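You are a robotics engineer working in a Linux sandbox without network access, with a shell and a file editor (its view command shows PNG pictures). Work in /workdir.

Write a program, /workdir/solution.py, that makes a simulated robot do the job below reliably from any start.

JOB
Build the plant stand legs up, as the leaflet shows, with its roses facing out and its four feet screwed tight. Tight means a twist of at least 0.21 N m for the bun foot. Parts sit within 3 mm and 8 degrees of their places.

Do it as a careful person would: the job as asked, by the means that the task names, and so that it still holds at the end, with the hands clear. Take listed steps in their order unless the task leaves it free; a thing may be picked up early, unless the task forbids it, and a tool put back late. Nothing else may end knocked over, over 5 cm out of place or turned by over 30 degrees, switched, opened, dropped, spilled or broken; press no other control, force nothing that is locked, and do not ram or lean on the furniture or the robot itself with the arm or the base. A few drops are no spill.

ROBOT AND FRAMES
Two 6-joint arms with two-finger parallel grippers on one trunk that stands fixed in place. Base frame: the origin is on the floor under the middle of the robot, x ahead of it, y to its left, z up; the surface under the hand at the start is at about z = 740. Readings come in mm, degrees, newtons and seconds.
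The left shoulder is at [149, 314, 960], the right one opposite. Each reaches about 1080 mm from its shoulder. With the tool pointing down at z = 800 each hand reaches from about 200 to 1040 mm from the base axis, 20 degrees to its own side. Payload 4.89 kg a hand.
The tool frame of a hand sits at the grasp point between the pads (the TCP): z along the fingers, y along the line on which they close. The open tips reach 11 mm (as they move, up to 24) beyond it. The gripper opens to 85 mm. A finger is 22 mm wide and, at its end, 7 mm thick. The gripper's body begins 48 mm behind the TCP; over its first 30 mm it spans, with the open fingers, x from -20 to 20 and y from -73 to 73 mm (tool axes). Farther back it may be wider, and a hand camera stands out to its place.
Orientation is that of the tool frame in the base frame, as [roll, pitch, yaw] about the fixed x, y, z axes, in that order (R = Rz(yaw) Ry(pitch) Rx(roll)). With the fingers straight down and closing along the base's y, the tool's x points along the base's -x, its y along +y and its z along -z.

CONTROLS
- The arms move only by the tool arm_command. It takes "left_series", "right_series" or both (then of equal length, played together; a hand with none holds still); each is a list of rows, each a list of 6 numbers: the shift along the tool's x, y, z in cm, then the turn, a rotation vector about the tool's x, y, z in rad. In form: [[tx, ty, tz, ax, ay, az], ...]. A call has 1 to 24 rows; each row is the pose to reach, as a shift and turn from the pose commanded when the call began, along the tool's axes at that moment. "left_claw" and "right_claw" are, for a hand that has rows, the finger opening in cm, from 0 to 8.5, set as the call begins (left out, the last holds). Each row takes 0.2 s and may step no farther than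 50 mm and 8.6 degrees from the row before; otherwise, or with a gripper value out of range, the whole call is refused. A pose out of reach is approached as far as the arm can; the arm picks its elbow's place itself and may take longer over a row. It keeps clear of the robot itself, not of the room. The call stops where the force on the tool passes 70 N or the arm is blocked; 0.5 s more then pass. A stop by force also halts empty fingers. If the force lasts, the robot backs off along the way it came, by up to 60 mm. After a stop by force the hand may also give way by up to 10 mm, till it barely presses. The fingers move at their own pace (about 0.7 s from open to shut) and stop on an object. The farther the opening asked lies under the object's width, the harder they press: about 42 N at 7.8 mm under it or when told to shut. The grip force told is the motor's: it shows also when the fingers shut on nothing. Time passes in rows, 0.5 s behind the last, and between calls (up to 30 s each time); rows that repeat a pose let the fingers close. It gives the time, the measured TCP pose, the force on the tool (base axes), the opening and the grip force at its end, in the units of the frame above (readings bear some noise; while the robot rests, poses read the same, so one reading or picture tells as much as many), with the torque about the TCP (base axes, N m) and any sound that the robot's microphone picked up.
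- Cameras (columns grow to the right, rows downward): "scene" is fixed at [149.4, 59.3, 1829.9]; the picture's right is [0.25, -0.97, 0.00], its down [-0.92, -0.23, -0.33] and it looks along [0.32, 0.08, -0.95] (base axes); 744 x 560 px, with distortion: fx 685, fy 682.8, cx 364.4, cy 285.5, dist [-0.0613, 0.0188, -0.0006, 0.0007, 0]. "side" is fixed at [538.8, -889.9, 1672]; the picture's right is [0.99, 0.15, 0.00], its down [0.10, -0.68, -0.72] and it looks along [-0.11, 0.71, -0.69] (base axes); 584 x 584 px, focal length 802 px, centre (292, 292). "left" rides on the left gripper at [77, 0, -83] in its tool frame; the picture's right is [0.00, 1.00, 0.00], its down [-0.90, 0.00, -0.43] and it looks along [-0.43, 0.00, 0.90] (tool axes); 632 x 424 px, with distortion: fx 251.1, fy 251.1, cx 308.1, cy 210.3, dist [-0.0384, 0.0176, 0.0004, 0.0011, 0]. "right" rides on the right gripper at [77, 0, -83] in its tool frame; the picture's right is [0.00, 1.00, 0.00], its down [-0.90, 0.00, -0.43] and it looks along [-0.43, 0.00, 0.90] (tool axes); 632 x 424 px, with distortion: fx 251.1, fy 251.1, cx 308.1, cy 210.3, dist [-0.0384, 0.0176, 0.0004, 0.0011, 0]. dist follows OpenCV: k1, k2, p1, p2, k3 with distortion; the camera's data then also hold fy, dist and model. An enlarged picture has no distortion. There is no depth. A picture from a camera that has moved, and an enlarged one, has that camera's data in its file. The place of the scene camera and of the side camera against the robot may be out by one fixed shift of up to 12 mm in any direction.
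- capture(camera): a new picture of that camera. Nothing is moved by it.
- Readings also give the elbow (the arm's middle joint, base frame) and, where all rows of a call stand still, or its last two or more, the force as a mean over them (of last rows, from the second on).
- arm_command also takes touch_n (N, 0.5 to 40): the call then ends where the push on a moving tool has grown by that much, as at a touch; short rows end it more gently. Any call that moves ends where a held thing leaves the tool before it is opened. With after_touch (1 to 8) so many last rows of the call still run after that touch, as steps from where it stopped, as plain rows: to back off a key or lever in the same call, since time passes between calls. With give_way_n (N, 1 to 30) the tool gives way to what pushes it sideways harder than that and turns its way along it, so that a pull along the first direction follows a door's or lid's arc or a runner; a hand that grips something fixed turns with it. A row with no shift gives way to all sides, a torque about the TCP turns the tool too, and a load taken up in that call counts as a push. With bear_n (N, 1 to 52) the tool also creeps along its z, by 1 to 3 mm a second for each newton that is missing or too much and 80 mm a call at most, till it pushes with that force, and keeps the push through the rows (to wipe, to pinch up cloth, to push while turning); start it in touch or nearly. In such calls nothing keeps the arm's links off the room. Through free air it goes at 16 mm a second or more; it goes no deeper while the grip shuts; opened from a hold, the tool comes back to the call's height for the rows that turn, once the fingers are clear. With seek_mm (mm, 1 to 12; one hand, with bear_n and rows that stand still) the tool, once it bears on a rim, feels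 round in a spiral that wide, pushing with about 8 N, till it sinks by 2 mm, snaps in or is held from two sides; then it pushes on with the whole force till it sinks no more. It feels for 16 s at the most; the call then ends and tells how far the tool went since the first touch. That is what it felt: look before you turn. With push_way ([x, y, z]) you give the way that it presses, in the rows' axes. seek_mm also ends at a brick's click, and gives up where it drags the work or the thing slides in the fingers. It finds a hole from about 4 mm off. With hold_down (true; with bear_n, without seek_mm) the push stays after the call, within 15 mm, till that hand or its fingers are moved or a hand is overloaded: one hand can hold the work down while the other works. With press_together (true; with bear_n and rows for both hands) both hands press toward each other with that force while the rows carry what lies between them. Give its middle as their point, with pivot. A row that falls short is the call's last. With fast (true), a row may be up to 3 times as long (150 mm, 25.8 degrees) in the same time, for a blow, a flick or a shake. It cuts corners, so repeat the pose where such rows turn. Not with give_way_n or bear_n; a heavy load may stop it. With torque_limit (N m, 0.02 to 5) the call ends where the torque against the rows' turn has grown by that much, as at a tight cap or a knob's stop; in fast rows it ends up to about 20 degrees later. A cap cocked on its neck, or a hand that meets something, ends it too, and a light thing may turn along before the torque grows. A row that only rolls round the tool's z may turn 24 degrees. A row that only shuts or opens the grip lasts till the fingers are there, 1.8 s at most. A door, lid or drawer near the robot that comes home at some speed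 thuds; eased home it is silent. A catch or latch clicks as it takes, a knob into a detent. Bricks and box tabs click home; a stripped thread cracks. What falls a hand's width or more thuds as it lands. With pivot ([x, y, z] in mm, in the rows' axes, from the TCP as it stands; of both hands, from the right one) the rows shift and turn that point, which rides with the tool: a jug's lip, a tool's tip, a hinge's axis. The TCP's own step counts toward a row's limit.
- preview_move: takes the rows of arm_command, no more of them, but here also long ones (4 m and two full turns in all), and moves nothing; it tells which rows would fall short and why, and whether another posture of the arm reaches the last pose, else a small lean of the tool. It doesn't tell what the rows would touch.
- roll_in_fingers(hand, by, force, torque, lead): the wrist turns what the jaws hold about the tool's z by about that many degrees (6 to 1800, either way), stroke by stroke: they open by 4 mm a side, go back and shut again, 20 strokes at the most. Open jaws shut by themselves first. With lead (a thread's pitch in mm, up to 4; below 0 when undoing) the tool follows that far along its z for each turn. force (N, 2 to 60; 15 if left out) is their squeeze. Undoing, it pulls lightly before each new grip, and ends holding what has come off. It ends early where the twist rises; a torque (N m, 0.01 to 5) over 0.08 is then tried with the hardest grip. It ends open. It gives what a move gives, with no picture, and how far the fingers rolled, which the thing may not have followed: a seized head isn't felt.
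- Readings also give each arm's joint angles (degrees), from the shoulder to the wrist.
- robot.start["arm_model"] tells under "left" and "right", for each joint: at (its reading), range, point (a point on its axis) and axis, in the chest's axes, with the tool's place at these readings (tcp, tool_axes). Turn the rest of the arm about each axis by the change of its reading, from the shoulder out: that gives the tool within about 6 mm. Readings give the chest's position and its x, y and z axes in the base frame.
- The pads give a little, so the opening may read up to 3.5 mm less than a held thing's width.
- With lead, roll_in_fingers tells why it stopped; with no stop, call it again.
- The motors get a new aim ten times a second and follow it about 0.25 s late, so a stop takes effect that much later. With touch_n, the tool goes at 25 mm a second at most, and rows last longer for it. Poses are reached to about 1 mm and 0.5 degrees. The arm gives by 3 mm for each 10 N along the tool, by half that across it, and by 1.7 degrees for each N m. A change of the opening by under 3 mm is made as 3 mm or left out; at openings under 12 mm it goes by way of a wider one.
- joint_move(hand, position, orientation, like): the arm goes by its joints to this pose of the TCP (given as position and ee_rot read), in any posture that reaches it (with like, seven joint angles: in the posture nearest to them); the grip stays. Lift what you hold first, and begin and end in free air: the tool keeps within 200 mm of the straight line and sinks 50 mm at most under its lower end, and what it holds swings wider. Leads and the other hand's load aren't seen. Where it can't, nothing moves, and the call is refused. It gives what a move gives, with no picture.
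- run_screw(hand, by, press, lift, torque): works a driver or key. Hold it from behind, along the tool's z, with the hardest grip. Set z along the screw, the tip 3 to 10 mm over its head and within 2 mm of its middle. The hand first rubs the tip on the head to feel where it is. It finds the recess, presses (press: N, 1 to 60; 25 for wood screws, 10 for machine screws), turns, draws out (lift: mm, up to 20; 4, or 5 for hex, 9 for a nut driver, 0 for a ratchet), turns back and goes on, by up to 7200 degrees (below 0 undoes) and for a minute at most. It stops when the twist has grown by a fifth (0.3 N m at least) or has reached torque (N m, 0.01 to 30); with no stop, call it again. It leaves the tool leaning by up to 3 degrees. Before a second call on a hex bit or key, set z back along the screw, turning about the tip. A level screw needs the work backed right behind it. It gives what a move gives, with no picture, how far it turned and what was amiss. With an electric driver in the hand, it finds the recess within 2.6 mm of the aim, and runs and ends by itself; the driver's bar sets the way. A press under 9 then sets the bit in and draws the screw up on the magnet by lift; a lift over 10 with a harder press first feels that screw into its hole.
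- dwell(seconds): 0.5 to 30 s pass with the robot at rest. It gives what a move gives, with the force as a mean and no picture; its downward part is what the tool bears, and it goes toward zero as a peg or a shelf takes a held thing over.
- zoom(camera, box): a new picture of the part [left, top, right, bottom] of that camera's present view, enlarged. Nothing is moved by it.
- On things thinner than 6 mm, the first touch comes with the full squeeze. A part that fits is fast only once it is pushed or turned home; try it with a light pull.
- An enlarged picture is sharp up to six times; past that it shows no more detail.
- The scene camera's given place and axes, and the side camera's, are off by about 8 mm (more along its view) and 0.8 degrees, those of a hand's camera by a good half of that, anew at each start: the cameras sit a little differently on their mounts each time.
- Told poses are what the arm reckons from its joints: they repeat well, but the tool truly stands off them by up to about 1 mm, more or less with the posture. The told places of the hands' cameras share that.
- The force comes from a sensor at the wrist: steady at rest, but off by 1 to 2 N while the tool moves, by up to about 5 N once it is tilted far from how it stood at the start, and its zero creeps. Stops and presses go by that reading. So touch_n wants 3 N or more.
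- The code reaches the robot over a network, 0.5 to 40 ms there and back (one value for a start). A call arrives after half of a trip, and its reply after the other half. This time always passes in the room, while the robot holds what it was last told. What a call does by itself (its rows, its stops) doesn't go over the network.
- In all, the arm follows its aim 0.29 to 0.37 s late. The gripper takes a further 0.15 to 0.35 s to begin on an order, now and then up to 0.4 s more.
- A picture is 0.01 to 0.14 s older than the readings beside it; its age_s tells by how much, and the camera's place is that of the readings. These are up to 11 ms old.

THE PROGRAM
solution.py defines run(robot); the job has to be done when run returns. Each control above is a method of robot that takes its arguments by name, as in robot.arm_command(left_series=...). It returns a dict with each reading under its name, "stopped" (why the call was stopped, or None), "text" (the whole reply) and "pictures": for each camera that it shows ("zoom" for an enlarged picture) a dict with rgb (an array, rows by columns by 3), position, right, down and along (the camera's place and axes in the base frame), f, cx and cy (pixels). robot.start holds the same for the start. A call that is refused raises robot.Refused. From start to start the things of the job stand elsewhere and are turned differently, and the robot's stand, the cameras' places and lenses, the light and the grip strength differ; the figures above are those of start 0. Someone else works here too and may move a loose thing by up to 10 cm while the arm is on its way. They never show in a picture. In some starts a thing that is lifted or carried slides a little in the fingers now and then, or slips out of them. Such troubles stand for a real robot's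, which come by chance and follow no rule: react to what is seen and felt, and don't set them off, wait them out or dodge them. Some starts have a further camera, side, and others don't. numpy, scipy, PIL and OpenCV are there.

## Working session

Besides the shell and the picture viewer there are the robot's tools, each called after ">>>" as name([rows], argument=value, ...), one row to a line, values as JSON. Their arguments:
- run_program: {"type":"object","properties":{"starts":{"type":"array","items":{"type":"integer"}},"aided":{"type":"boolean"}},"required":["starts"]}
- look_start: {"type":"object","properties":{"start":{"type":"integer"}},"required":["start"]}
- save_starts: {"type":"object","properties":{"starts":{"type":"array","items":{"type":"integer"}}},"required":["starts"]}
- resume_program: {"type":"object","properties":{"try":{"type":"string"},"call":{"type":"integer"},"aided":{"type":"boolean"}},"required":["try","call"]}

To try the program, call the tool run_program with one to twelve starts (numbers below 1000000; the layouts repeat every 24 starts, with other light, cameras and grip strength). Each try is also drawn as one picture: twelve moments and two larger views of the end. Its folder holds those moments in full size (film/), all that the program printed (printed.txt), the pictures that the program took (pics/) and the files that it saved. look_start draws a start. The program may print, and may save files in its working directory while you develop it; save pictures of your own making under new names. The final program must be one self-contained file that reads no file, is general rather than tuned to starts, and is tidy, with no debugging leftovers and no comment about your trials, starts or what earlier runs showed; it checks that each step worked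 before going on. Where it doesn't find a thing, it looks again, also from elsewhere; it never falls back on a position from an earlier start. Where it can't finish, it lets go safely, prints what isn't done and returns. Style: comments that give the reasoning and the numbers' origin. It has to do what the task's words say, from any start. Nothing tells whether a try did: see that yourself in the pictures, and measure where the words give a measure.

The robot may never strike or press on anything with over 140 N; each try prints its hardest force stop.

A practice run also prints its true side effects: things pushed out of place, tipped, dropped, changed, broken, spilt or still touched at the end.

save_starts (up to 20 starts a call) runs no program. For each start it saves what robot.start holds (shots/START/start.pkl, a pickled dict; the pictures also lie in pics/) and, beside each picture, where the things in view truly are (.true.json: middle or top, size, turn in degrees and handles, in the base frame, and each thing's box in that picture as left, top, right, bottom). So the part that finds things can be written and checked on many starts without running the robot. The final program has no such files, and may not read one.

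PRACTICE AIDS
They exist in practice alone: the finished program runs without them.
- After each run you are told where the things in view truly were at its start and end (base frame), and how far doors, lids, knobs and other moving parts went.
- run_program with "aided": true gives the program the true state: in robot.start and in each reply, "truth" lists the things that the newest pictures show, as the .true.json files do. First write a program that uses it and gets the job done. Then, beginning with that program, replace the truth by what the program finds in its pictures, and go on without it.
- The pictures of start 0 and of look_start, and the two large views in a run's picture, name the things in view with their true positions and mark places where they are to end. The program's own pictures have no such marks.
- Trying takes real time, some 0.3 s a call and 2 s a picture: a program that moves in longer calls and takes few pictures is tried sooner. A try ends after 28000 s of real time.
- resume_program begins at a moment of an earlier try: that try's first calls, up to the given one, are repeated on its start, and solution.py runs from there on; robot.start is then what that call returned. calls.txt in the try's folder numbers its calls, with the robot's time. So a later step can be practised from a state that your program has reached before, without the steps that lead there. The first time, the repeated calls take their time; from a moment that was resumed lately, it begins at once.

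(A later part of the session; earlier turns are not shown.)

```bash
cd /workdir; cat src/50_rig.py src/60_bench.py
```

```text
# ---------------------------------------------------------------- commanding the robot

class Trouble(Exception):
    """A step did not go as planned."""


class Rig:
    """The robot's controls, with the last readings and each hand's commanded pose."""

    def __init__(self, robot):
        self.robot, self.reading = robot, dict(robot.start)
        self.arms = {hand: Arm(hand, robot.start) for hand in HANDS}
        self.aim = {hand: self.pose(hand) for hand in HANDS}
        self.mounts = {camera: np.eye(4) for camera in HANDS + ("scene",)}
        self.lenses = {camera: View(camera, robot.start["pictures"][camera], self.mounts) for camera in self.mounts}
        # Where each hand's camera is told to sit in the tool frame.
        self.seats = {hand: inverse(self.aim[hand]) @ self.lenses[hand].told for hand in HANDS}

    def pose(self, hand):
        T = shift(*self.reading[hand + "_position"])
        T[:3, :3] = Rotation.from_euler("xyz", self.reading[hand + "_ee_rot"], degrees=True).as_matrix()
        return T

    def joints(self, hand):
        # The third of the seven angles belongs to a joint that this arm doesn't have.
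        return np.delete(self.reading[hand + "_joint angles"], 2)

    def opening(self, hand):
        return self.reading[hand + "_opening"]

    def force(self, hand):
        return np.array(self.reading[hand + "_ft_force"])

    def balls(self, hand):
        return self.arms[hand].place(self.joints(hand))[1][0]

    def call(self, control, **arguments):
        reply = getattr(self.robot, control)(**arguments)
        self.reading.update(reply)
        return reply

    def play(self, hand, poses, opening=None, **options):
        """Pass through tool poses; gives the reason for a stop, or None."""
        # A call takes 24 rows; 21 rows of 8 degrees keep its rotation vectors under half a turn.
        for first in range(0, len(poses), 21):
            rows = poses[first:first + 21]
            arguments = {hand + "_series": [(to_twist(inverse(self.aim[hand]) @ T) / [10, 10, 10, 1, 1, 1]).tolist() for T in rows]}
            if opening is not None:
                arguments[hand + "_claw"] = float(opening) / 10
            stopped = self.call("arm_command", **arguments, **options)["stopped"]
            # The arm follows its aim to about 1 mm; after a stop or a larger miss, go on from where it is.
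            miss, twist = apart(rows[-1], self.pose(hand))
            self.aim[hand] = self.pose(hand) if stopped or miss > 2.5 or twist > 1.5 else rows[-1]
            if stopped:
                return stopped
            if miss > 8 or twist > 5:
                return "fell short"
        return None

    def glide(self, hand, goal, stride=25.0, **options):
        """Move the tool in a straight line; gives the reason for a stop, or None."""
        start = self.aim[hand]
        distance, angle = apart(start, goal)
        n = int(max(distance / stride, angle / 7.5)) + 1
        return self.play(hand, [blend(start, goal, (k + 1) / n) for k in range(n)], **options)

    def grip(self, hand, opening):
        """Open or shut the fingers and wait for them; gives the opening reached."""
        self.play(hand, [self.aim[hand]], opening)
        for _ in range(4):
            before = self.opening(hand)
            self.play(hand, [self.aim[hand]])
            if abs(self.opening(hand) - before) < 0.5:
                break
        return self.opening(hand)

    def follow(self, hand, way, goal, opening=None):
        """Go through a list of joint angles and end at the pose that the last of them stands for."""
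        Q = np.vstack([np.linspace(a, b, int(np.abs(b - a).max() * 2) + 2) for a, b in zip(way, way[1:])])
        poses = self.arms[hand].place(Q)[0]
        # Rows of at most 38 mm and 7.5 degrees, and a short first and last one for a soft start and stop.
        steps = np.array([apart(A, B) for A, B in zip(poses, poses[1:])])
        progress = np.r_[0, np.cumsum(np.maximum((steps / [34, 6.5]).max(1), np.abs(np.diff(Q, axis=0)).max(1) / 8))]
        n = int(progress[-1]) + 1
        marks = (np.arange(n) + 0.5) / n * progress[-1]
        rows = [poses[k] for k in np.searchsorted(progress, marks)]
        stopped = self.play(hand, rows + [goal], opening)
        if stopped:
            raise Trouble(f"the {hand} arm stopped on its way: {stopped}")

    def lens(self, camera, tool=None):
        """The camera's whole view, without a new picture; a hand's camera as it is with the tool there."""
        view = self.lenses[camera]
        if camera in HANDS:
            view.told = (self.pose(camera) if tool is None else tool) @ self.seats[camera]
        return view

    def look(self, camera, points=None):
        """A new picture: the whole view, or enlarged so that it just holds these points."""
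        if points is None:
            picture = self.robot.capture(camera=camera)["pictures"][camera]
        else:
            lens = self.lens(camera)
            size = np.array(lens.rgb.shape[1::-1], float)
            uv = np.clip(lens.project(points), 0, size)
            # Pictures gain no detail beyond six times.
            half = size / 2 * np.clip((np.ptp(uv, axis=0) / size).max(), 1 / 6, 1)
            middle = np.clip((uv.min(0) + uv.max(0)) / 2, half, size - half)
            picture = self._zoom(camera, middle - half, middle + half)
        return self._view(camera, picture)

    def _view(self, camera, picture):
        """A picture's view, with the parts of the robot that are in the way marked."""
        view = View(camera, picture, self.mounts)
        if camera in HANDS:
            view.tool = view.told @ inverse(self.seats[camera])
            view.cover_fingers(self.opening(camera), 1.5)
        else:
            for ball in np.vstack([self.balls(hand) for hand in HANDS]):
                view.cover(ball[:3] + ring_marks(0, 0, 0, ball[3] + 12, 1, 12)[:, :3] @ view.pose[:3, :3].T)
        return view

    def _zoom(self, camera, low, high):
        return self.robot.zoom(camera=camera, box=np.r_[low, high].tolist())["pictures"]["zoom"]

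    def mosaic(self, points, zoom=2.6):
        """One large scene picture, pieced together from enlarged ones that cover these points."""
        lens = self.lens("scene")
        size = np.array(lens.rgb.shape[1::-1], float)
        uv = lens.project(points[lens.shows(points, 0)])
        low, high = np.maximum(uv.min(0) - 10, 0), np.minimum(uv.max(0) + 10, size)
        tile = size / zoom
        counts = np.ceil((high - low) / (tile - 8)).astype(int)
        canvas = None
        for corner in itertools.product(*(np.linspace(a, b, n) for a, b, n in zip(low, high - tile, counts))):
            corner = np.clip(corner, 0, size - tile)
            if not np.any(np.all((uv > corner) & (uv < corner + tile), 1)):
                continue
            piece = self._zoom("scene", corner, corner + tile)
            if canvas is None:
                # Enlarged pictures share the camera's axes, so they differ only by scale and shift.
                centre = (lens.centre - low + 12) * zoom
                canvas = dict(piece, f=lens.focal[0] * zoom, cx=centre[0], cy=centre[1])
                canvas["open"] = np.zeros(((high - low + 24) * zoom).astype(int)[::-1], np.uint8)
                canvas["rgb"] = np.zeros(canvas["open"].shape + (3,), np.uint8)
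            scale = canvas["f"] / piece["f"]
            offset = centre - 0.5 - scale * (np.array([piece["cx"], piece["cy"]]) - 0.5)
            for layer, content in (("rgb", piece["rgb"]), ("open", np.ones(piece["rgb"].shape[:2], np.uint8))):
                cv2.warpAffine(np.ascontiguousarray(content), np.c_[scale * np.eye(2), offset], canvas["open"].shape[::-1],
                               canvas[layer], cv2.INTER_LINEAR, cv2.BORDER_TRANSPARENT)
        canvas["open"] = cv2.erode(canvas["open"], np.ones((9, 9), np.uint8))
        return self._view("scene", canvas)


# ---------------------------------------------------------------- the bench
# Its frame lies at the top's front left corner, x toward the back wall; the top stretches along -y.

TABLE_HEIGHT, BENCH_DEPTH = 740.0, 600.0
KIT_WIDTH = 1000.0      # the stretch of the bench, from its left end, on which parts are looked for
BACK_ROW = 375.0        # leaflets stand behind this line
BENCH = Shape(boxes=[box(0, BENCH_DEPTH, -1600, 0, -30, 0)], step=12, bevel=1.0)
WALLS = Shape(hidden=[box(BENCH_DEPTH, 900, -2500, 300, -800, 1500), box(-1500, 900, 0, 300, -800, 1500)])
# Until the things on the bench are known, all of it counts as filled to the rods' or a leaflet's height.
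UNKNOWN = Shape(hidden=[box(0, BENCH_DEPTH, -1600, 0, 0, ROD_TIP), box(BACK_ROW, BENCH_DEPTH, -1600, 0, 0, 265)])
BEYOND = Shape(hidden=[box(0, BENCH_DEPTH, -1600, -KIT_WIDTH, 0, 120), box(BACK_ROW, BENCH_DEPTH, -1600, -KIT_WIDTH, 0, 265)])


def grid(xs, ys, z=0.0):
    return np.stack(np.broadcast_arrays(xs[:, None], ys[None, :], z), -1)


def kit_area(bench, step=25.0, z=0.0):
    return apply(bench, grid(np.arange(0, BENCH_DEPTH + 1, step), np.arange(-KIT_WIDTH, 1, step), z).reshape(-1, 3))


def ramp(values, low, high):
    return np.clip((values - low) / (high - low), 0, 1)


def tones(rgb):
    """Shade, warmth and greenness as logarithms, in which a change of the light is a mere offset."""
    return np.log(rgb + 8) @ np.array([[1 / 3, 1, -0.5], [1 / 3, 0, 1], [1 / 3, -1, -0.5]], np.float32)


def behind(eye, points, balls):
    """Which points a set of balls hides from the eye; there may be several sets."""
    offset = (balls[..., :3] - eye).astype(np.float32)
    along = offset @ unit(points - eye).astype(np.float32).T
    return np.any(along ** 2 > np.sum(offset ** 2, -1, keepdims=True) - balls[..., 3:] ** 2, -2)


def find_bench(view):
    """Where the top's own colour ends along three sides, with brighter, warmer walls at the left and behind."""
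    rows, columns = view.rgb.shape[:2]
    middle = tones(view.rgb[rows // 4:-rows // 4, columns // 4:-columns // 4]).reshape(-1, 3)
    middle = middle[middle[:, 0] < np.median(middle[:, 0])]
    top = np.median(middle[middle[:, 1] < np.median(middle[:, 1])], 0)

    def search(frames, xs, ys, strictness):
        step = xs[1] - xs[0]
        depth, length, best = round(BENCH_DEPTH / step), int(900 / step), []
        for frame in frames:
            points = apply(frame, grid(xs, ys))
            tone, seen = tones(view.colours(points)) - top, view.clear(points)
            like_top = cv2.blur(np.float32(norm(tone * [1.2, 12, 12]) < 1), (3, 3)) * seen
            along_x, along_y = (np.roll(tone, -1, k) - np.roll(tone, 1, k) for k in (0, 1))
            end = np.clip(along_y @ [2.5, 4, 0] - 0.15, 0, 1) * np.roll(like_top, 2, 1)
            back = np.clip(along_x @ [2.5, 4, 0] - 0.15, 0, 1) * np.roll(like_top, 2, 0)
            front = np.clip(5 * np.abs(along_x[..., 0]) - 0.3, 0, 1) * np.roll(like_top, -2, 0)
            # The leaflet's edges are long bright steps too, but more of the top lies beyond them.
            beyond = strictness * cv2.blur(like_top, (5, 5))
            end, back = end - np.roll(beyond, -6, 1), back - np.roll(beyond, -6, 0)
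            end, back, front = np.cumsum(end * seen, 0), np.cumsum(back * seen, 1), np.cumsum(front * seen, 1)
            back, front = (sums[:, length:] - sums[:, :-length] for sums in (back, front))
            merit = (end[depth:] - end[:-depth])[:, length:] + back[depth:] + 0.7 * front[:-depth]
            i, j = np.unravel_index(merit.argmax(), merit.shape)
            best.append((merit[i, j], frame @ shift(xs[i], ys[j + length])))
        return max(best, key=lambda b: b[0])[1]

    rough = search([shift(z=TABLE_HEIGHT) @ turn("z", a) for a in range(-70, 71, 2)],
                   np.arange(-100, 1500, 10.0), np.arange(-900, 1300, 10.0), 1.5)
    return search([rough @ turn("z", a) for a in np.arange(-2, 2.1, 0.25)],
                  np.arange(-30, 630, 3.0), np.arange(-930, 30, 3.0), 0.0)


def rest_poses(arm, other, bench, eye):
    """Tool poses and joint angles for an idle arm, best first: out of the scene camera's and the other arm's way."""
    def reachable(which, points):
        poses = [hand_pose(p, heading(which.base * which.mirror - p)) for p in points]
        return [(T, q) for T in poses for q in [which.solve(T)] if q is not None]

    base = shift(*(arm.base * arm.mirror)[:2])
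    found = reachable(arm, [apply(base @ turn("z", bearing), [radius, 0, z]) for bearing, radius, z in
                            itertools.product(range(-120, 121, 15), (260, 330, 420, 520), (1000, 1070, 1150))])
    balls = arm.place([q for _, q in found])[1]
    hidden = behind(eye, np.vstack([kit_area(bench, 50), kit_area(bench, 100, 100)]), balls).mean(1)
    work = kit_area(bench, 130, 150)
    work = reachable(other, work[apply(inverse(bench), work)[:, 0] < BACK_ROW + 30])
    crowding = np.zeros(len(found))
    for _, q in work:
        crowding += ramp(-ball_gap(balls[:, 6::2], other.place(q)[1][0, 6::2]), -110, -40) / len(work)
    toward = norm(np.array([T[:2, 3] for T, _ in found]) - apply(bench, [200, -450, 0])[:2])
    return [found[k] for k in np.argsort(3000 * hidden + 600 * crowding + 0.1 * toward)]
```

```bash
cd /workdir; cat src/65_survey.py src/70_site.py
```

```text
# ---------------------------------------------------------------- finding things in a picture

class Kind:
    """A kind of thing: its shape and paint, how many there are, and the ways in which it can rest.

    A rest is (tilts, period): turns that give about the same outline, and after how many degrees
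    about the vertical that outline repeats (0 for a round one). The first rest is the usual one.
    `least` is the share of its lines that a picture has to show for the thing to count as found.
    """

    def __init__(self, name, shape, paint, count, rests, least=0.5):
        self.name, self.shape, self.paint, self.count, self.least = name, shape, paint, count, least
        self.skin = shape.skin(6)
        self.rests = [([self.resting(T) for T in tilts], period) for tilts, period in rests]

    def resting(self, tilt):
        """The pose, tilted so, that puts the middle over the origin and the lowest point at its height."""
        x, y, _ = apply(tilt, self.shape.middle * [0, 0, 1])
        return shift(-x, -y, -apply(tilt, self.shape.hull)[:, 2].min()) @ tilt


class Thing:
    def __init__(self, kind, pose, support=1.0):
        self.kind, self.shape, self.pose, self.support = kind, kind.shape, pose, support
        # Once the thing is built in: where it belongs and where it was seen, in the stand's frame.
        self.seat = self.place = None

    @property
    def middle(self):
        return apply(self.pose, self.shape.middle)

    def solid(self, margin):
        return self.shape, self.pose, margin


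def spun(tilts, *angles):
    return [turn("z", a) @ T for T in tilts for a in angles]


LEVEL, FLIPPED = np.eye(4), turn("x", 180)
RAIL_FLIP = shift(z=RAIL_HEIGHT) @ FLIPPED
TOP = Kind("top", STAND, "top", 1, [([LEVEL], 90)])
PEGS = Kind("peg board", PEG_BOARD, "wood", 1, [([LEVEL], 90)], 0.3)
RACKS = Kind("rack", RACK, "wood", 1, [([LEVEL], 180)], 0.25)
SHEET = Kind("leaflet", LEAFLET, "white", 1, [([turn("z", -90) @ turn("x", LEAFLET_SLOPE)], 360)])
BLOCKS = Kind("corner block", BLOCK, "white", 4,
              [([LEVEL], 90), (spun([turn("x", 90), turn("x", -90)], 0, 180), 180)], 0.6)
APRONS = Kind("apron", APRON, "white", 4, [([LEVEL], 180), ([turn("x", -90), turn("x", 90)], 180)])
# A leg lies on its beads, its narrow end 3 degrees down.
LEGS = Kind("leg", LEG, "white", 4, [([LEVEL], 0), (spun([turn("y", 92.5)], 0, 180), 180), ([FLIPPED], 0)], 0.42)
RAILS = Kind("cross rail", RAIL, "green", 2, [([LEVEL], 180), (spun([turn("x", 90)], 0, 180), 180)])
FEET = Kind("bun foot", FOOT, "white", 4, [([LEVEL], 0), ([FLIPPED], 0), ([turn("y", 90)], 360)], 0.6)
PARTS = (BLOCKS, APRONS, LEGS, RAILS, FEET)


class TopView:
    """A picture laid out flat on the bench and sorted by paint: +1 is that paint, -1 is not, 0 is not known."""

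    CELL, ORIGIN = 1.5, np.array([-30.0, -KIT_WIDTH])

    def __init__(self, view, bench):
        self.view, self.bench = view, bench
        cells = grid(np.arange(-30, BENCH_DEPTH + 30, self.CELL), np.arange(-KIT_WIDTH, 30, self.CELL))
        points = apply(bench, cells)
        self.seen = view.clear(points) & (view.pixel(points) < 2.3) & (BENCH.distance(cells - [0, 0, 15]) < -3)
        tone = tones(view.colours(points))
        shade, warmth, green = np.moveaxis(tone - self._top_tone(tone), -1, 0)
        # Measured against the bench: white paint is about 0.15 warmer, the top's pine 0.37, the holders' wood 0.54.
        wood, painted = ramp(warmth, 0.32, 0.45), ramp(green, 0.07, 0.13)
        bright = ramp(shade + 1.5 * np.clip(warmth, 0, 0.2), 0.15, 0.45)
        # A white face in the shade is no brighter than the bench, but tinted otherwise.
        shaded = 0.55 * ramp(np.hypot(warmth, 2 * green), 0.04, 0.09)
        paints = {"white": np.maximum(bright * (1 - painted), shaded) * (1 - wood), "green": painted * (1 - wood),
                  "wood": wood, "top": bright * (1 - painted) * ramp(-warmth, -0.56, -0.48)}
        self.paints = {name: np.float32((2 * share - 1) * self.seen) for name, share in paints.items()}
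        self.paints["wood"][paints["white"] > 0.5] = 0
        # Shadows darken the bench but hardly tint it.
        self.strange = self.seen & ((shade > 0.3) | (shade < -0.9) | (np.hypot(warmth / 2, green) > 0.1))

    def _top_tone(self, tone):
        """The tone that the bare bench has round each cell, followed from its shaded parts into the lamp's light."""
        coarse, seen = tone[::4, ::4], self.seen[::4, ::4]
        if not seen.any():
            return tone
        local = usual = np.median(coarse[seen & (coarse[..., 0] <= np.percentile(coarse[seen][:, 0], 30))], 0)
        for darker, brighter in [(-1, 0.3)] + [(-0.35, 0.2)] * 6:
            off = coarse - local
            bare = seen & (norm(off[..., 1:]) < 0.07) & (off[..., 0] > darker) & (off[..., 0] < brighter)
            layers = np.float32(np.dstack([coarse, bare]) * bare[..., None])
            sums = cv2.GaussianBlur(layers, (0, 0), 4) + 0.03 * cv2.GaussianBlur(layers, (0, 0), 15)
            local = (sums[..., :3] + 1e-5 * usual) / (sums[..., 3:] + 1e-5)
        return cv2.resize(local, tone.shape[1::-1])

    def cell(self, points):
        """Row and column at which points show."""
        eye, points = apply(inverse(self.bench), self.view.eye), apply(inverse(self.bench), points)
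        flat = eye[:2] + (points[..., :2] - eye[:2]) * eye[2] / np.maximum(eye[2] - points[..., 2:], 20)
        return (flat - self.ORIGIN) / self.CELL

    def frame(self, cell):
        """A frame on the bench at a row and column."""
        return self.bench @ shift(*(self.ORIGIN + self.CELL * np.array(cell)))

    def draw(self, mask, shape, T, corner=(0, 0)):
        for piece in shape.pieces:
            outline = np.rint(16 * (self.cell(apply(T, piece)) - corner)[:, ::-1]).astype(np.int32)
            cv2.fillConvexPoly(mask, cv2.convexHull(outline), 1, shift=4)
        return mask

    def blank(self, thing):
        """What a known thing covers says nothing about others."""
        mask = self.draw(np.zeros(self.seen.shape, np.uint8), thing.shape, thing.pose)
        mask = cv2.dilate(mask, np.ones((3, 3), np.uint8)) > 0
        for name, paint in self.paints.items():
            # White parts stand on the wooden holders.
            if thing.kind.paint != "wood" or name == "wood":
                paint[mask] = 0
        self.strange &= cv2.dilate(np.uint8(mask), np.ones((7, 7), np.uint8)) == 0

    def patches(self, paint, least):
        """Bounds (rows, columns) of the patches of a paint that cover at least that area."""
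        mask = cv2.morphologyEx(np.uint8(self.paints[paint] > 0.2), cv2.MORPH_OPEN, np.ones((3, 3), np.uint8))
        # Aprons cut the rack into pieces.
        bridge = 33 if paint == "wood" else 3
        stats = cv2.connectedComponentsWithStats(cv2.dilate(mask, np.ones((bridge, bridge), np.uint8)))[2][1:]
        return [np.array([[y, x], [y + h, x + w]]) for x, y, w, h, area in stats if area * self.CELL ** 2 >= least]

    def match(self, kind, tilt, yaws, bounds):
        """The pose at which a thing's outline best covers its paint within bounds, and a merit up to 1."""
        middle, best = bounds.mean(0), (-1.0, None)
        for yaw in yaws:
            T = self.frame(middle) @ turn("z", yaw) @ tilt
            cells = self.cell(apply(T, kind.shape.hull))
            corner = np.floor(cells.min(0)) - 3
            inside = self.draw(np.zeros(np.int32(cells.max(0) - corner) + 5, np.uint8), kind.shape, T, corner)
            rim = cv2.dilate(inside, np.ones((5, 5), np.uint8)) - inside
            # The outline may slide till its middle is at the bounds' edge; a rim of other colours counts for it.
            size = np.array(inside.shape)
            low, high = bounds[0] - size // 2, bounds[1] + size // 2 + 1
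            window = cv2.getRectSubPix(self.paints[kind.paint], tuple((high - low)[::-1].tolist()),
                                       tuple(((low + high - 1) / 2)[::-1].tolist()))
            template = np.float32(0.7 * inside / inside.sum() - 0.3 * rim / rim.sum())
            _, merit, _, at = cv2.minMaxLoc(cv2.matchTemplate(window, template, cv2.TM_CCORR))
            if merit > best[0]:
                best = merit, self.frame(middle + low + at[::-1] - corner) @ turn("z", yaw)
        return best


def yaws_for(kind, period):
    """Yaws so close that the ends of the thing are never more than 3 mm off."""
    return np.linspace(0, period, int(np.radians(period) * kind.shape.radius / 6) + 1, endpoint=False)


def lying_freedom(mm, degrees):
    """A thing on a level surface can shift along it and turn about the vertical."""
    return spreads([mm, mm, 0.2], [0.1, 0.1, degrees])


def find_things(top, kinds, known, wanted, tumbled=False):
    """Explain the picture's patches, the likeliest first; adds to `known` and gives what it found.

    `wanted` maps each kind to how many are missing. With `tumbled`, rests other than the usual count too.
    """
    found, tried, proposals = [], [], {}
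    while True:
        offers = []
        for kind in (k for k in kinds if wanted[k] > sum(t.kind is k for t in found)):
            size = np.sort(np.ptp(kind.shape.bounds, axis=0))
            for bounds in top.patches(kind.paint, 0.3 * size[0] * size[1]):
                if norm(np.ptp(bounds, axis=0)) * top.CELL < 0.45 * size[1 + (size[2] > 100)]:
                    continue
                for n, (tilts, period) in enumerate(kind.rests if tumbled else kind.rests[:1 + (kind is LEGS)]):
                    key = (kind, n, bounds.tobytes())
                    if key not in proposals:
                        proposals[key] = top.match(kind, tilts[0], yaws_for(kind, period), bounds)
                    if proposals[key][0] > 0.25 and key not in tried:
                        offers.append((proposals[key][0], key, tilts, proposals[key][1]))
        if not offers:
            return found
        _, key, tilts, frame = max(offers, key=lambda offer: offer[0])
        # Several kinds may cover the same spot about equally well; their edges decide.
        rivals = [o for o in offers if norm(o[3][:2, 3] - frame[:2, 3]) < 40 and o[0] > proposals[key][0] - 0.15]
        tried += [o[1] for o in rivals]
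        thing = max((confirm(top.view, key[0], frame, tilts, known) for _, key, tilts, frame in rivals), key=lambda t: t.support)
        if thing.support > thing.kind.least and not any(overlap(thing, other) for other in known):
            found.append(thing)
            known.append(thing)
            top.blank(thing)
            tried = [k for k in tried if k not in [o[1] for o in rivals] or k[0] is thing.kind]


def overlap(a, b):
    return b.shape.distance(apply(inverse(b.pose) @ a.pose, a.shape.middle + 0.5 * (a.shape.hull - a.shape.middle))).min() < -3.5


def confirm(view, kind, frame, tilts, known):
    """The best edge fit of a thing whose outline shows at this frame on the bench."""
    for base in known:
        if base.kind in (TOP, PEGS, RACKS) and kind in PARTS:
            # What would cut into a board stands on it, and so is nearer to the camera than it seemed.
            board, skin = base.shape.boxes[0], apply(inverse(base.pose) @ frame @ tilts[0], kind.skin)
            if np.any(np.all((skin[:, :2] > board[0, :2] + 4) & (skin[:, :2] < board[1, :2] - 4), 1) & (skin[:, 2] < board[1, 2])):
                ray = view.eye - frame[:3, 3]
                frame = shift(*ray * board[1, 2] / ray[2]) @ frame
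                break
    others = screens(known, frame[:3, 3])
    return max((examine(view, kind, frame @ tilt, lying_freedom(4, 6), 5, others) for tilt in tilts), key=lambda t: t.support)


def examine(view, kind, T, freedom, reach, others):
    """Fit a loose thing to its edges, and again if it then proves to be turned the other way round."""
    T, support = fit([view], kind.shape, T, freedom, reach, others)
    turned = right_way_round(view, kind, T, others)
    if apart(T, turned)[1] > 1:
        T, support = fit([view], kind.shape, turned, freedom, 2.5, others)
    return Thing(kind, T, support)


def refit_held(views, shape, T, others, mm, degrees, reach):
    """Fit a part that sits between the pads, where it can only slide and turn; gives the proof and the pose."""
    pads = views[0].tool @ shift(z=12)
    T = fit(views, shape, T, spreads([mm, 0.6, mm], [0.4, degrees, 0.4]), reach, others, pads)[0]
    return Edges(views[0], shape, T, 1.2, others).proof(pads, [0, 2, 4]), T


def find_held(view, shape, T, others):
    """Look for a part in the fingers at pose T and wherever it may have slid or tipped to."""
    pads = view.tool @ shift(z=12)
    proof, same = refit_held([view], shape, T, others, 1.0, 1.0, 2.5)
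    starts = [shift(z=-drop) @ pads @ turn("y", tip) @ inverse(pads) @ T for drop in range(-8, 29, 4) for tip in (-14, -7, 0, 7, 14)]
    moved = max((refit_held([view], shape, U, others, 2.0, 4.0, 3.5) for U in starts), key=lambda found: found[0])
    # The best of fifty starts gains a little by chance alone.
    return moved if moved[0] > proof + 0.06 else (proof, same)


def screens(things, point, *without):
    """The solids that may hide what stands at a point."""
    return [t.solid(0.5) for t in things if t not in without and norm(t.middle - point) < t.shape.radius + 300]


def right_way_round(view, kind, T, others):
    """A part's outline hardly tells where its slots, its rose or its notch are; look at those alone."""
    if kind is BLOCKS and T[2, 2] > 0.7:
        return max((T @ turn("z", a) for a in (0, 90, 180, 270)), key=lambda U: Edges(view, SLOT_RIMS, U, 1.2, others).support())
    if kind is APRONS:
        poses = [T, T @ turn("z", 180)]
        return poses[np.argmax([rose_sign(view, U, others) for U in poses])]
    if kind is RAILS and abs(T[2, 2]) > 0.7:
        upright = T if T[2, 2] > 0 else T @ RAIL_FLIP
        notched = shows_notch(view, upright, others)
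        return T if notched is None else upright if notched else upright @ RAIL_FLIP
    return T


def rose_sign(view, T, others):
    """Above 0 where the rose's place shows pink, below 0 where it is in plain sight and doesn't."""
    points = apply(T, np.array(list(itertools.product(range(-6, 7, 2), (-7, -8, -9), range(14, 26, 2)))))
    seen = view.clear(points) & in_sight(view.eye, points, [(APRON_BODY, T, 0.0), *others])
    if seen.sum() < 12:
        return 0.0
    # The rose is 0.25 less green than the white paint round it.
    paint = np.median(tones(view.colours(apply(T, grid(np.arange(-48, 49, 4.0), np.array([-3.0, 3.0]), APRON_HEIGHT))))[..., 2])
    pink = paint - np.percentile(tones(view.colours(points[None, seen]))[0, :, 2], 15)
    return (pink - 0.08) * seen.mean()


def shows_notch(view, T, others):
    """Whether a rail's upper face has steps across it near its middle; None where that is hidden."""
    x = np.arange(-45, 45.1, 0.5)
    points = apply(T, grid(x, np.arange(-4, 5.0), RAIL_HEIGHT))
    middle = (np.abs(x) > 6) & (np.abs(x) < 15)
    seen = view.clear(points[:, 4]) & in_sight(view.eye, points[:, 4], others)
    if not seen[middle].all():
        return None
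    shade = tones(view.colours(points))[..., 0].mean(1)
    steps = np.abs(np.roll(shade, 2) - np.roll(shade, -2))
    return steps[middle].max() > 0.04 + 2 * np.median(steps[seen])


def find_top(view, bench):
    """The stand's top; a camera that isn't calibrated yet shows it a little too high, low or tilted."""
    top = TopView(view, bench)
    area = np.int32((np.array([[80, -KIT_WIDTH + 100], [BACK_ROW - 40, -100]]) - top.ORIGIN) / top.CELL)
    T = top.match(TOP, LEVEL, yaws_for(TOP, 90), area)[1]
    for reach in (8, 3):
        T, support = fit([view], STAND, T, spreads([8, 8, 10], [0.8, 0.8, 4]), reach)
    ray = view.eye - T[:3, 3]
    return Thing(TOP, shift(*T[:3, 3] + ray * (bench[2, 3] - T[2, 3]) / ray[2]) @ turn("z", heading(T[:3, 0])), support)


def find_leaflet(top):
    """The sheet's lower edge: bench in front, white behind it, over the sheet's width."""
    strip = Kind("strip", Shape(hidden=[box(0, 12, -210, 210, 0, 0.1)]), "white", 1, [])
    bounds = np.int32((np.array([[BACK_ROW - 40, -800], [BACK_ROW + 90, -210]]) - top.ORIGIN) / top.CELL)
    _, frame = top.match(strip, LEVEL, np.arange(-10, 11), bounds)
    T = frame @ turn("z", -90) @ turn("x", LEAFLET_SLOPE)
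    # Wipe out the printed lines, which would pass for the sheet's edges.
    plain = copy.copy(top.view)
    plain.rgb = cv2.morphologyEx(plain.rgb, cv2.MORPH_CLOSE, np.ones((9, 9), np.uint8))
    for reach in (14, 5):
        T, support = fit([plain], LEAFLET, T, lying_freedom(10, 1.5), reach)
    return Thing(SHEET, T, support)


def find_clutter(top):
    """Boxes round whatever else stands on the bench."""
    mask = cv2.morphologyEx(np.uint8(top.strange), cv2.MORPH_OPEN, np.ones((7, 7), np.uint8))
    boxes = []
    for x, y, w, h, area in cv2.connectedComponentsWithStats(mask)[2][1:]:
        (u0, v0), (u1, v1) = top.ORIGIN + top.CELL * np.array([[y, x], [y + h, x + w]])
        # One view doesn't tell heights: large things in the back row count as leaflets, the rest as jars.
        if area * top.CELL ** 2 > 300:
            boxes.append(box(u0, u1, v0, v1, 0, 265 if u1 > BACK_ROW + 60 and area * top.CELL ** 2 > 4000 else 65))
    return [(Shape(hidden=[b]), top.bench, 3.0) for b in boxes]


# ---------------------------------------------------------------- what is known of the work place

class Load:
    """A part in a hand: its pose in the tool's frame, the hold it was taken with, and the pose it rested in."""

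    def __init__(self, part, hold, seated):
        self.part, self.hold, self.seated, self.origin = part, hold, seated, part.pose

    def tool_for(self, pose):
        return pose @ inverse(self.seated)


class Site:
    """The bench and the things on it, as last seen."""

    def __init__(self, bench):
        self.bench, self.things = bench, []
        self.clutter = [(UNKNOWN, bench, 10.0)]
        # Until the scene camera is calibrated, its shift and turn can put the walls this far off.
        self.doubt = 30.0
        # The cells of the bench that the pictures of the last survey showed.
        self.seen = None
        # The Load that each hand carries.
        self.loads = {}

    @property
    def stand(self):
        return self.of(TOP)[0]

    def of(self, kind):
        return [t for t in self.things if t.kind is kind]

    def loose(self, *kinds):
        return [t for t in self.things if t.kind in kinds and t.seat is None and t not in self.carried()]

    def carried(self):
        return [load.part for load in self.loads.values()]

    def built_in(self):
        return [t for t in self.things if t.seat is not None]

    def missing(self):
        return {kind: kind.count - len(self.of(kind)) for kind in (PEGS, RACKS) + PARTS}

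    def solids(self, *without):
        """Everything that the arms keep clear of, each with a margin for how well its place is known."""
        solids = [(BENCH, self.bench, 1.0), (WALLS, self.bench, 5.0 + self.doubt), (BEYOND, self.bench, 5.0), (TRUNK, LEVEL, 10.0)]
        for thing in self.things:
            if thing.kind is SHEET:
                solids.append((EASEL, thing.pose, 4.0))
            elif thing not in without and thing not in self.carried():
                solids.append(thing.solid(1.5 if thing.kind is TOP or thing.seat is not None else 2.5))
        return solids + self.clutter

    def screens(self, thing):
        return screens(self.things, thing.middle, thing)

    def move_stand(self, T):
        self.stand.pose = T
        for part in self.built_in():
            part.pose = T @ part.place

    def stands_still(self, view, thing):
        """Whether a view shows a thing where it was last seen; None where it shows too little of it."""
        others = self.screens(thing)
        points = apply(thing.pose, thing.shape.hull)
        if view.pixel(thing.middle) > 1.5 or np.mean(view.clear(points) & in_sight(view.eye, points, others)) < 0.6:
            return None
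        return fit([view], thing.shape, thing.pose, spreads([2, 2, 1], [0.3, 0.3, 2]), 3, others)[1] > 0.8 * thing.kind.least

    def take_in(self, view, tumbled):
        """Forget the things that have left their places, and find the missing ones; gives the view laid flat."""
        top = TopView(view, self.bench)
        if not self.of(SHEET):
            self.things.append(find_leaflet(top))
        for thing in self.loose(PEGS, RACKS, *PARTS):
            if self.stands_still(view, thing) is False:
                self.things.remove(thing)
        for thing in self.things:
            if thing not in self.carried():
                top.blank(thing)
        find_things(top, (PEGS, RACKS), self.things, self.missing())
        find_things(top, PARTS, self.things, self.missing(), tumbled)
        return top

    def free_spots(self, part):
        """Frames on the bare bench with the room round them, the roomiest near the stand first."""
        cells = grid(np.arange(40, BENCH_DEPTH - 40, 15.0), np.arange(-KIT_WIDTH + 40, -40, 15.0)).reshape(-1, 3)
        index = np.int32((cells[:, :2] - TopView.ORIGIN) / TopView.CELL)
        cells = cells[self.seen[index[:, 0], index[:, 1]]]
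        points = apply(self.bench, cells) + [0, 0, 4]
        room = np.minimum.reduce([cells[:, 0]] + [shape.distance(apply(inverse(T), points))
                                                  for shape, T, _ in self.solids(part) if shape is not BENCH])
        merit = np.minimum(room, part.shape.radius + 55) - 0.06 * norm(points - self.stand.pose[:3, 3])
        spots = []
        for k in np.argsort(-merit):
            if room[k] > 32 and all(norm(points[k, :2] - T[:2, 3]) > 50 for T in spots):
                spots.append(self.bench @ shift(*cells[k]))
        return spots

    def has_room(self, part, T):
        """Whether a part at this pose is well on the bench and clear of everything else."""
        points = apply(T, part.kind.skin)
        return apply(inverse(self.bench), points)[:, 0].min() > 15 and all(
            shape.distance(apply(inverse(U), points)).min() > 14 for shape, U, _ in self.solids(part) if shape is not BENCH)
```

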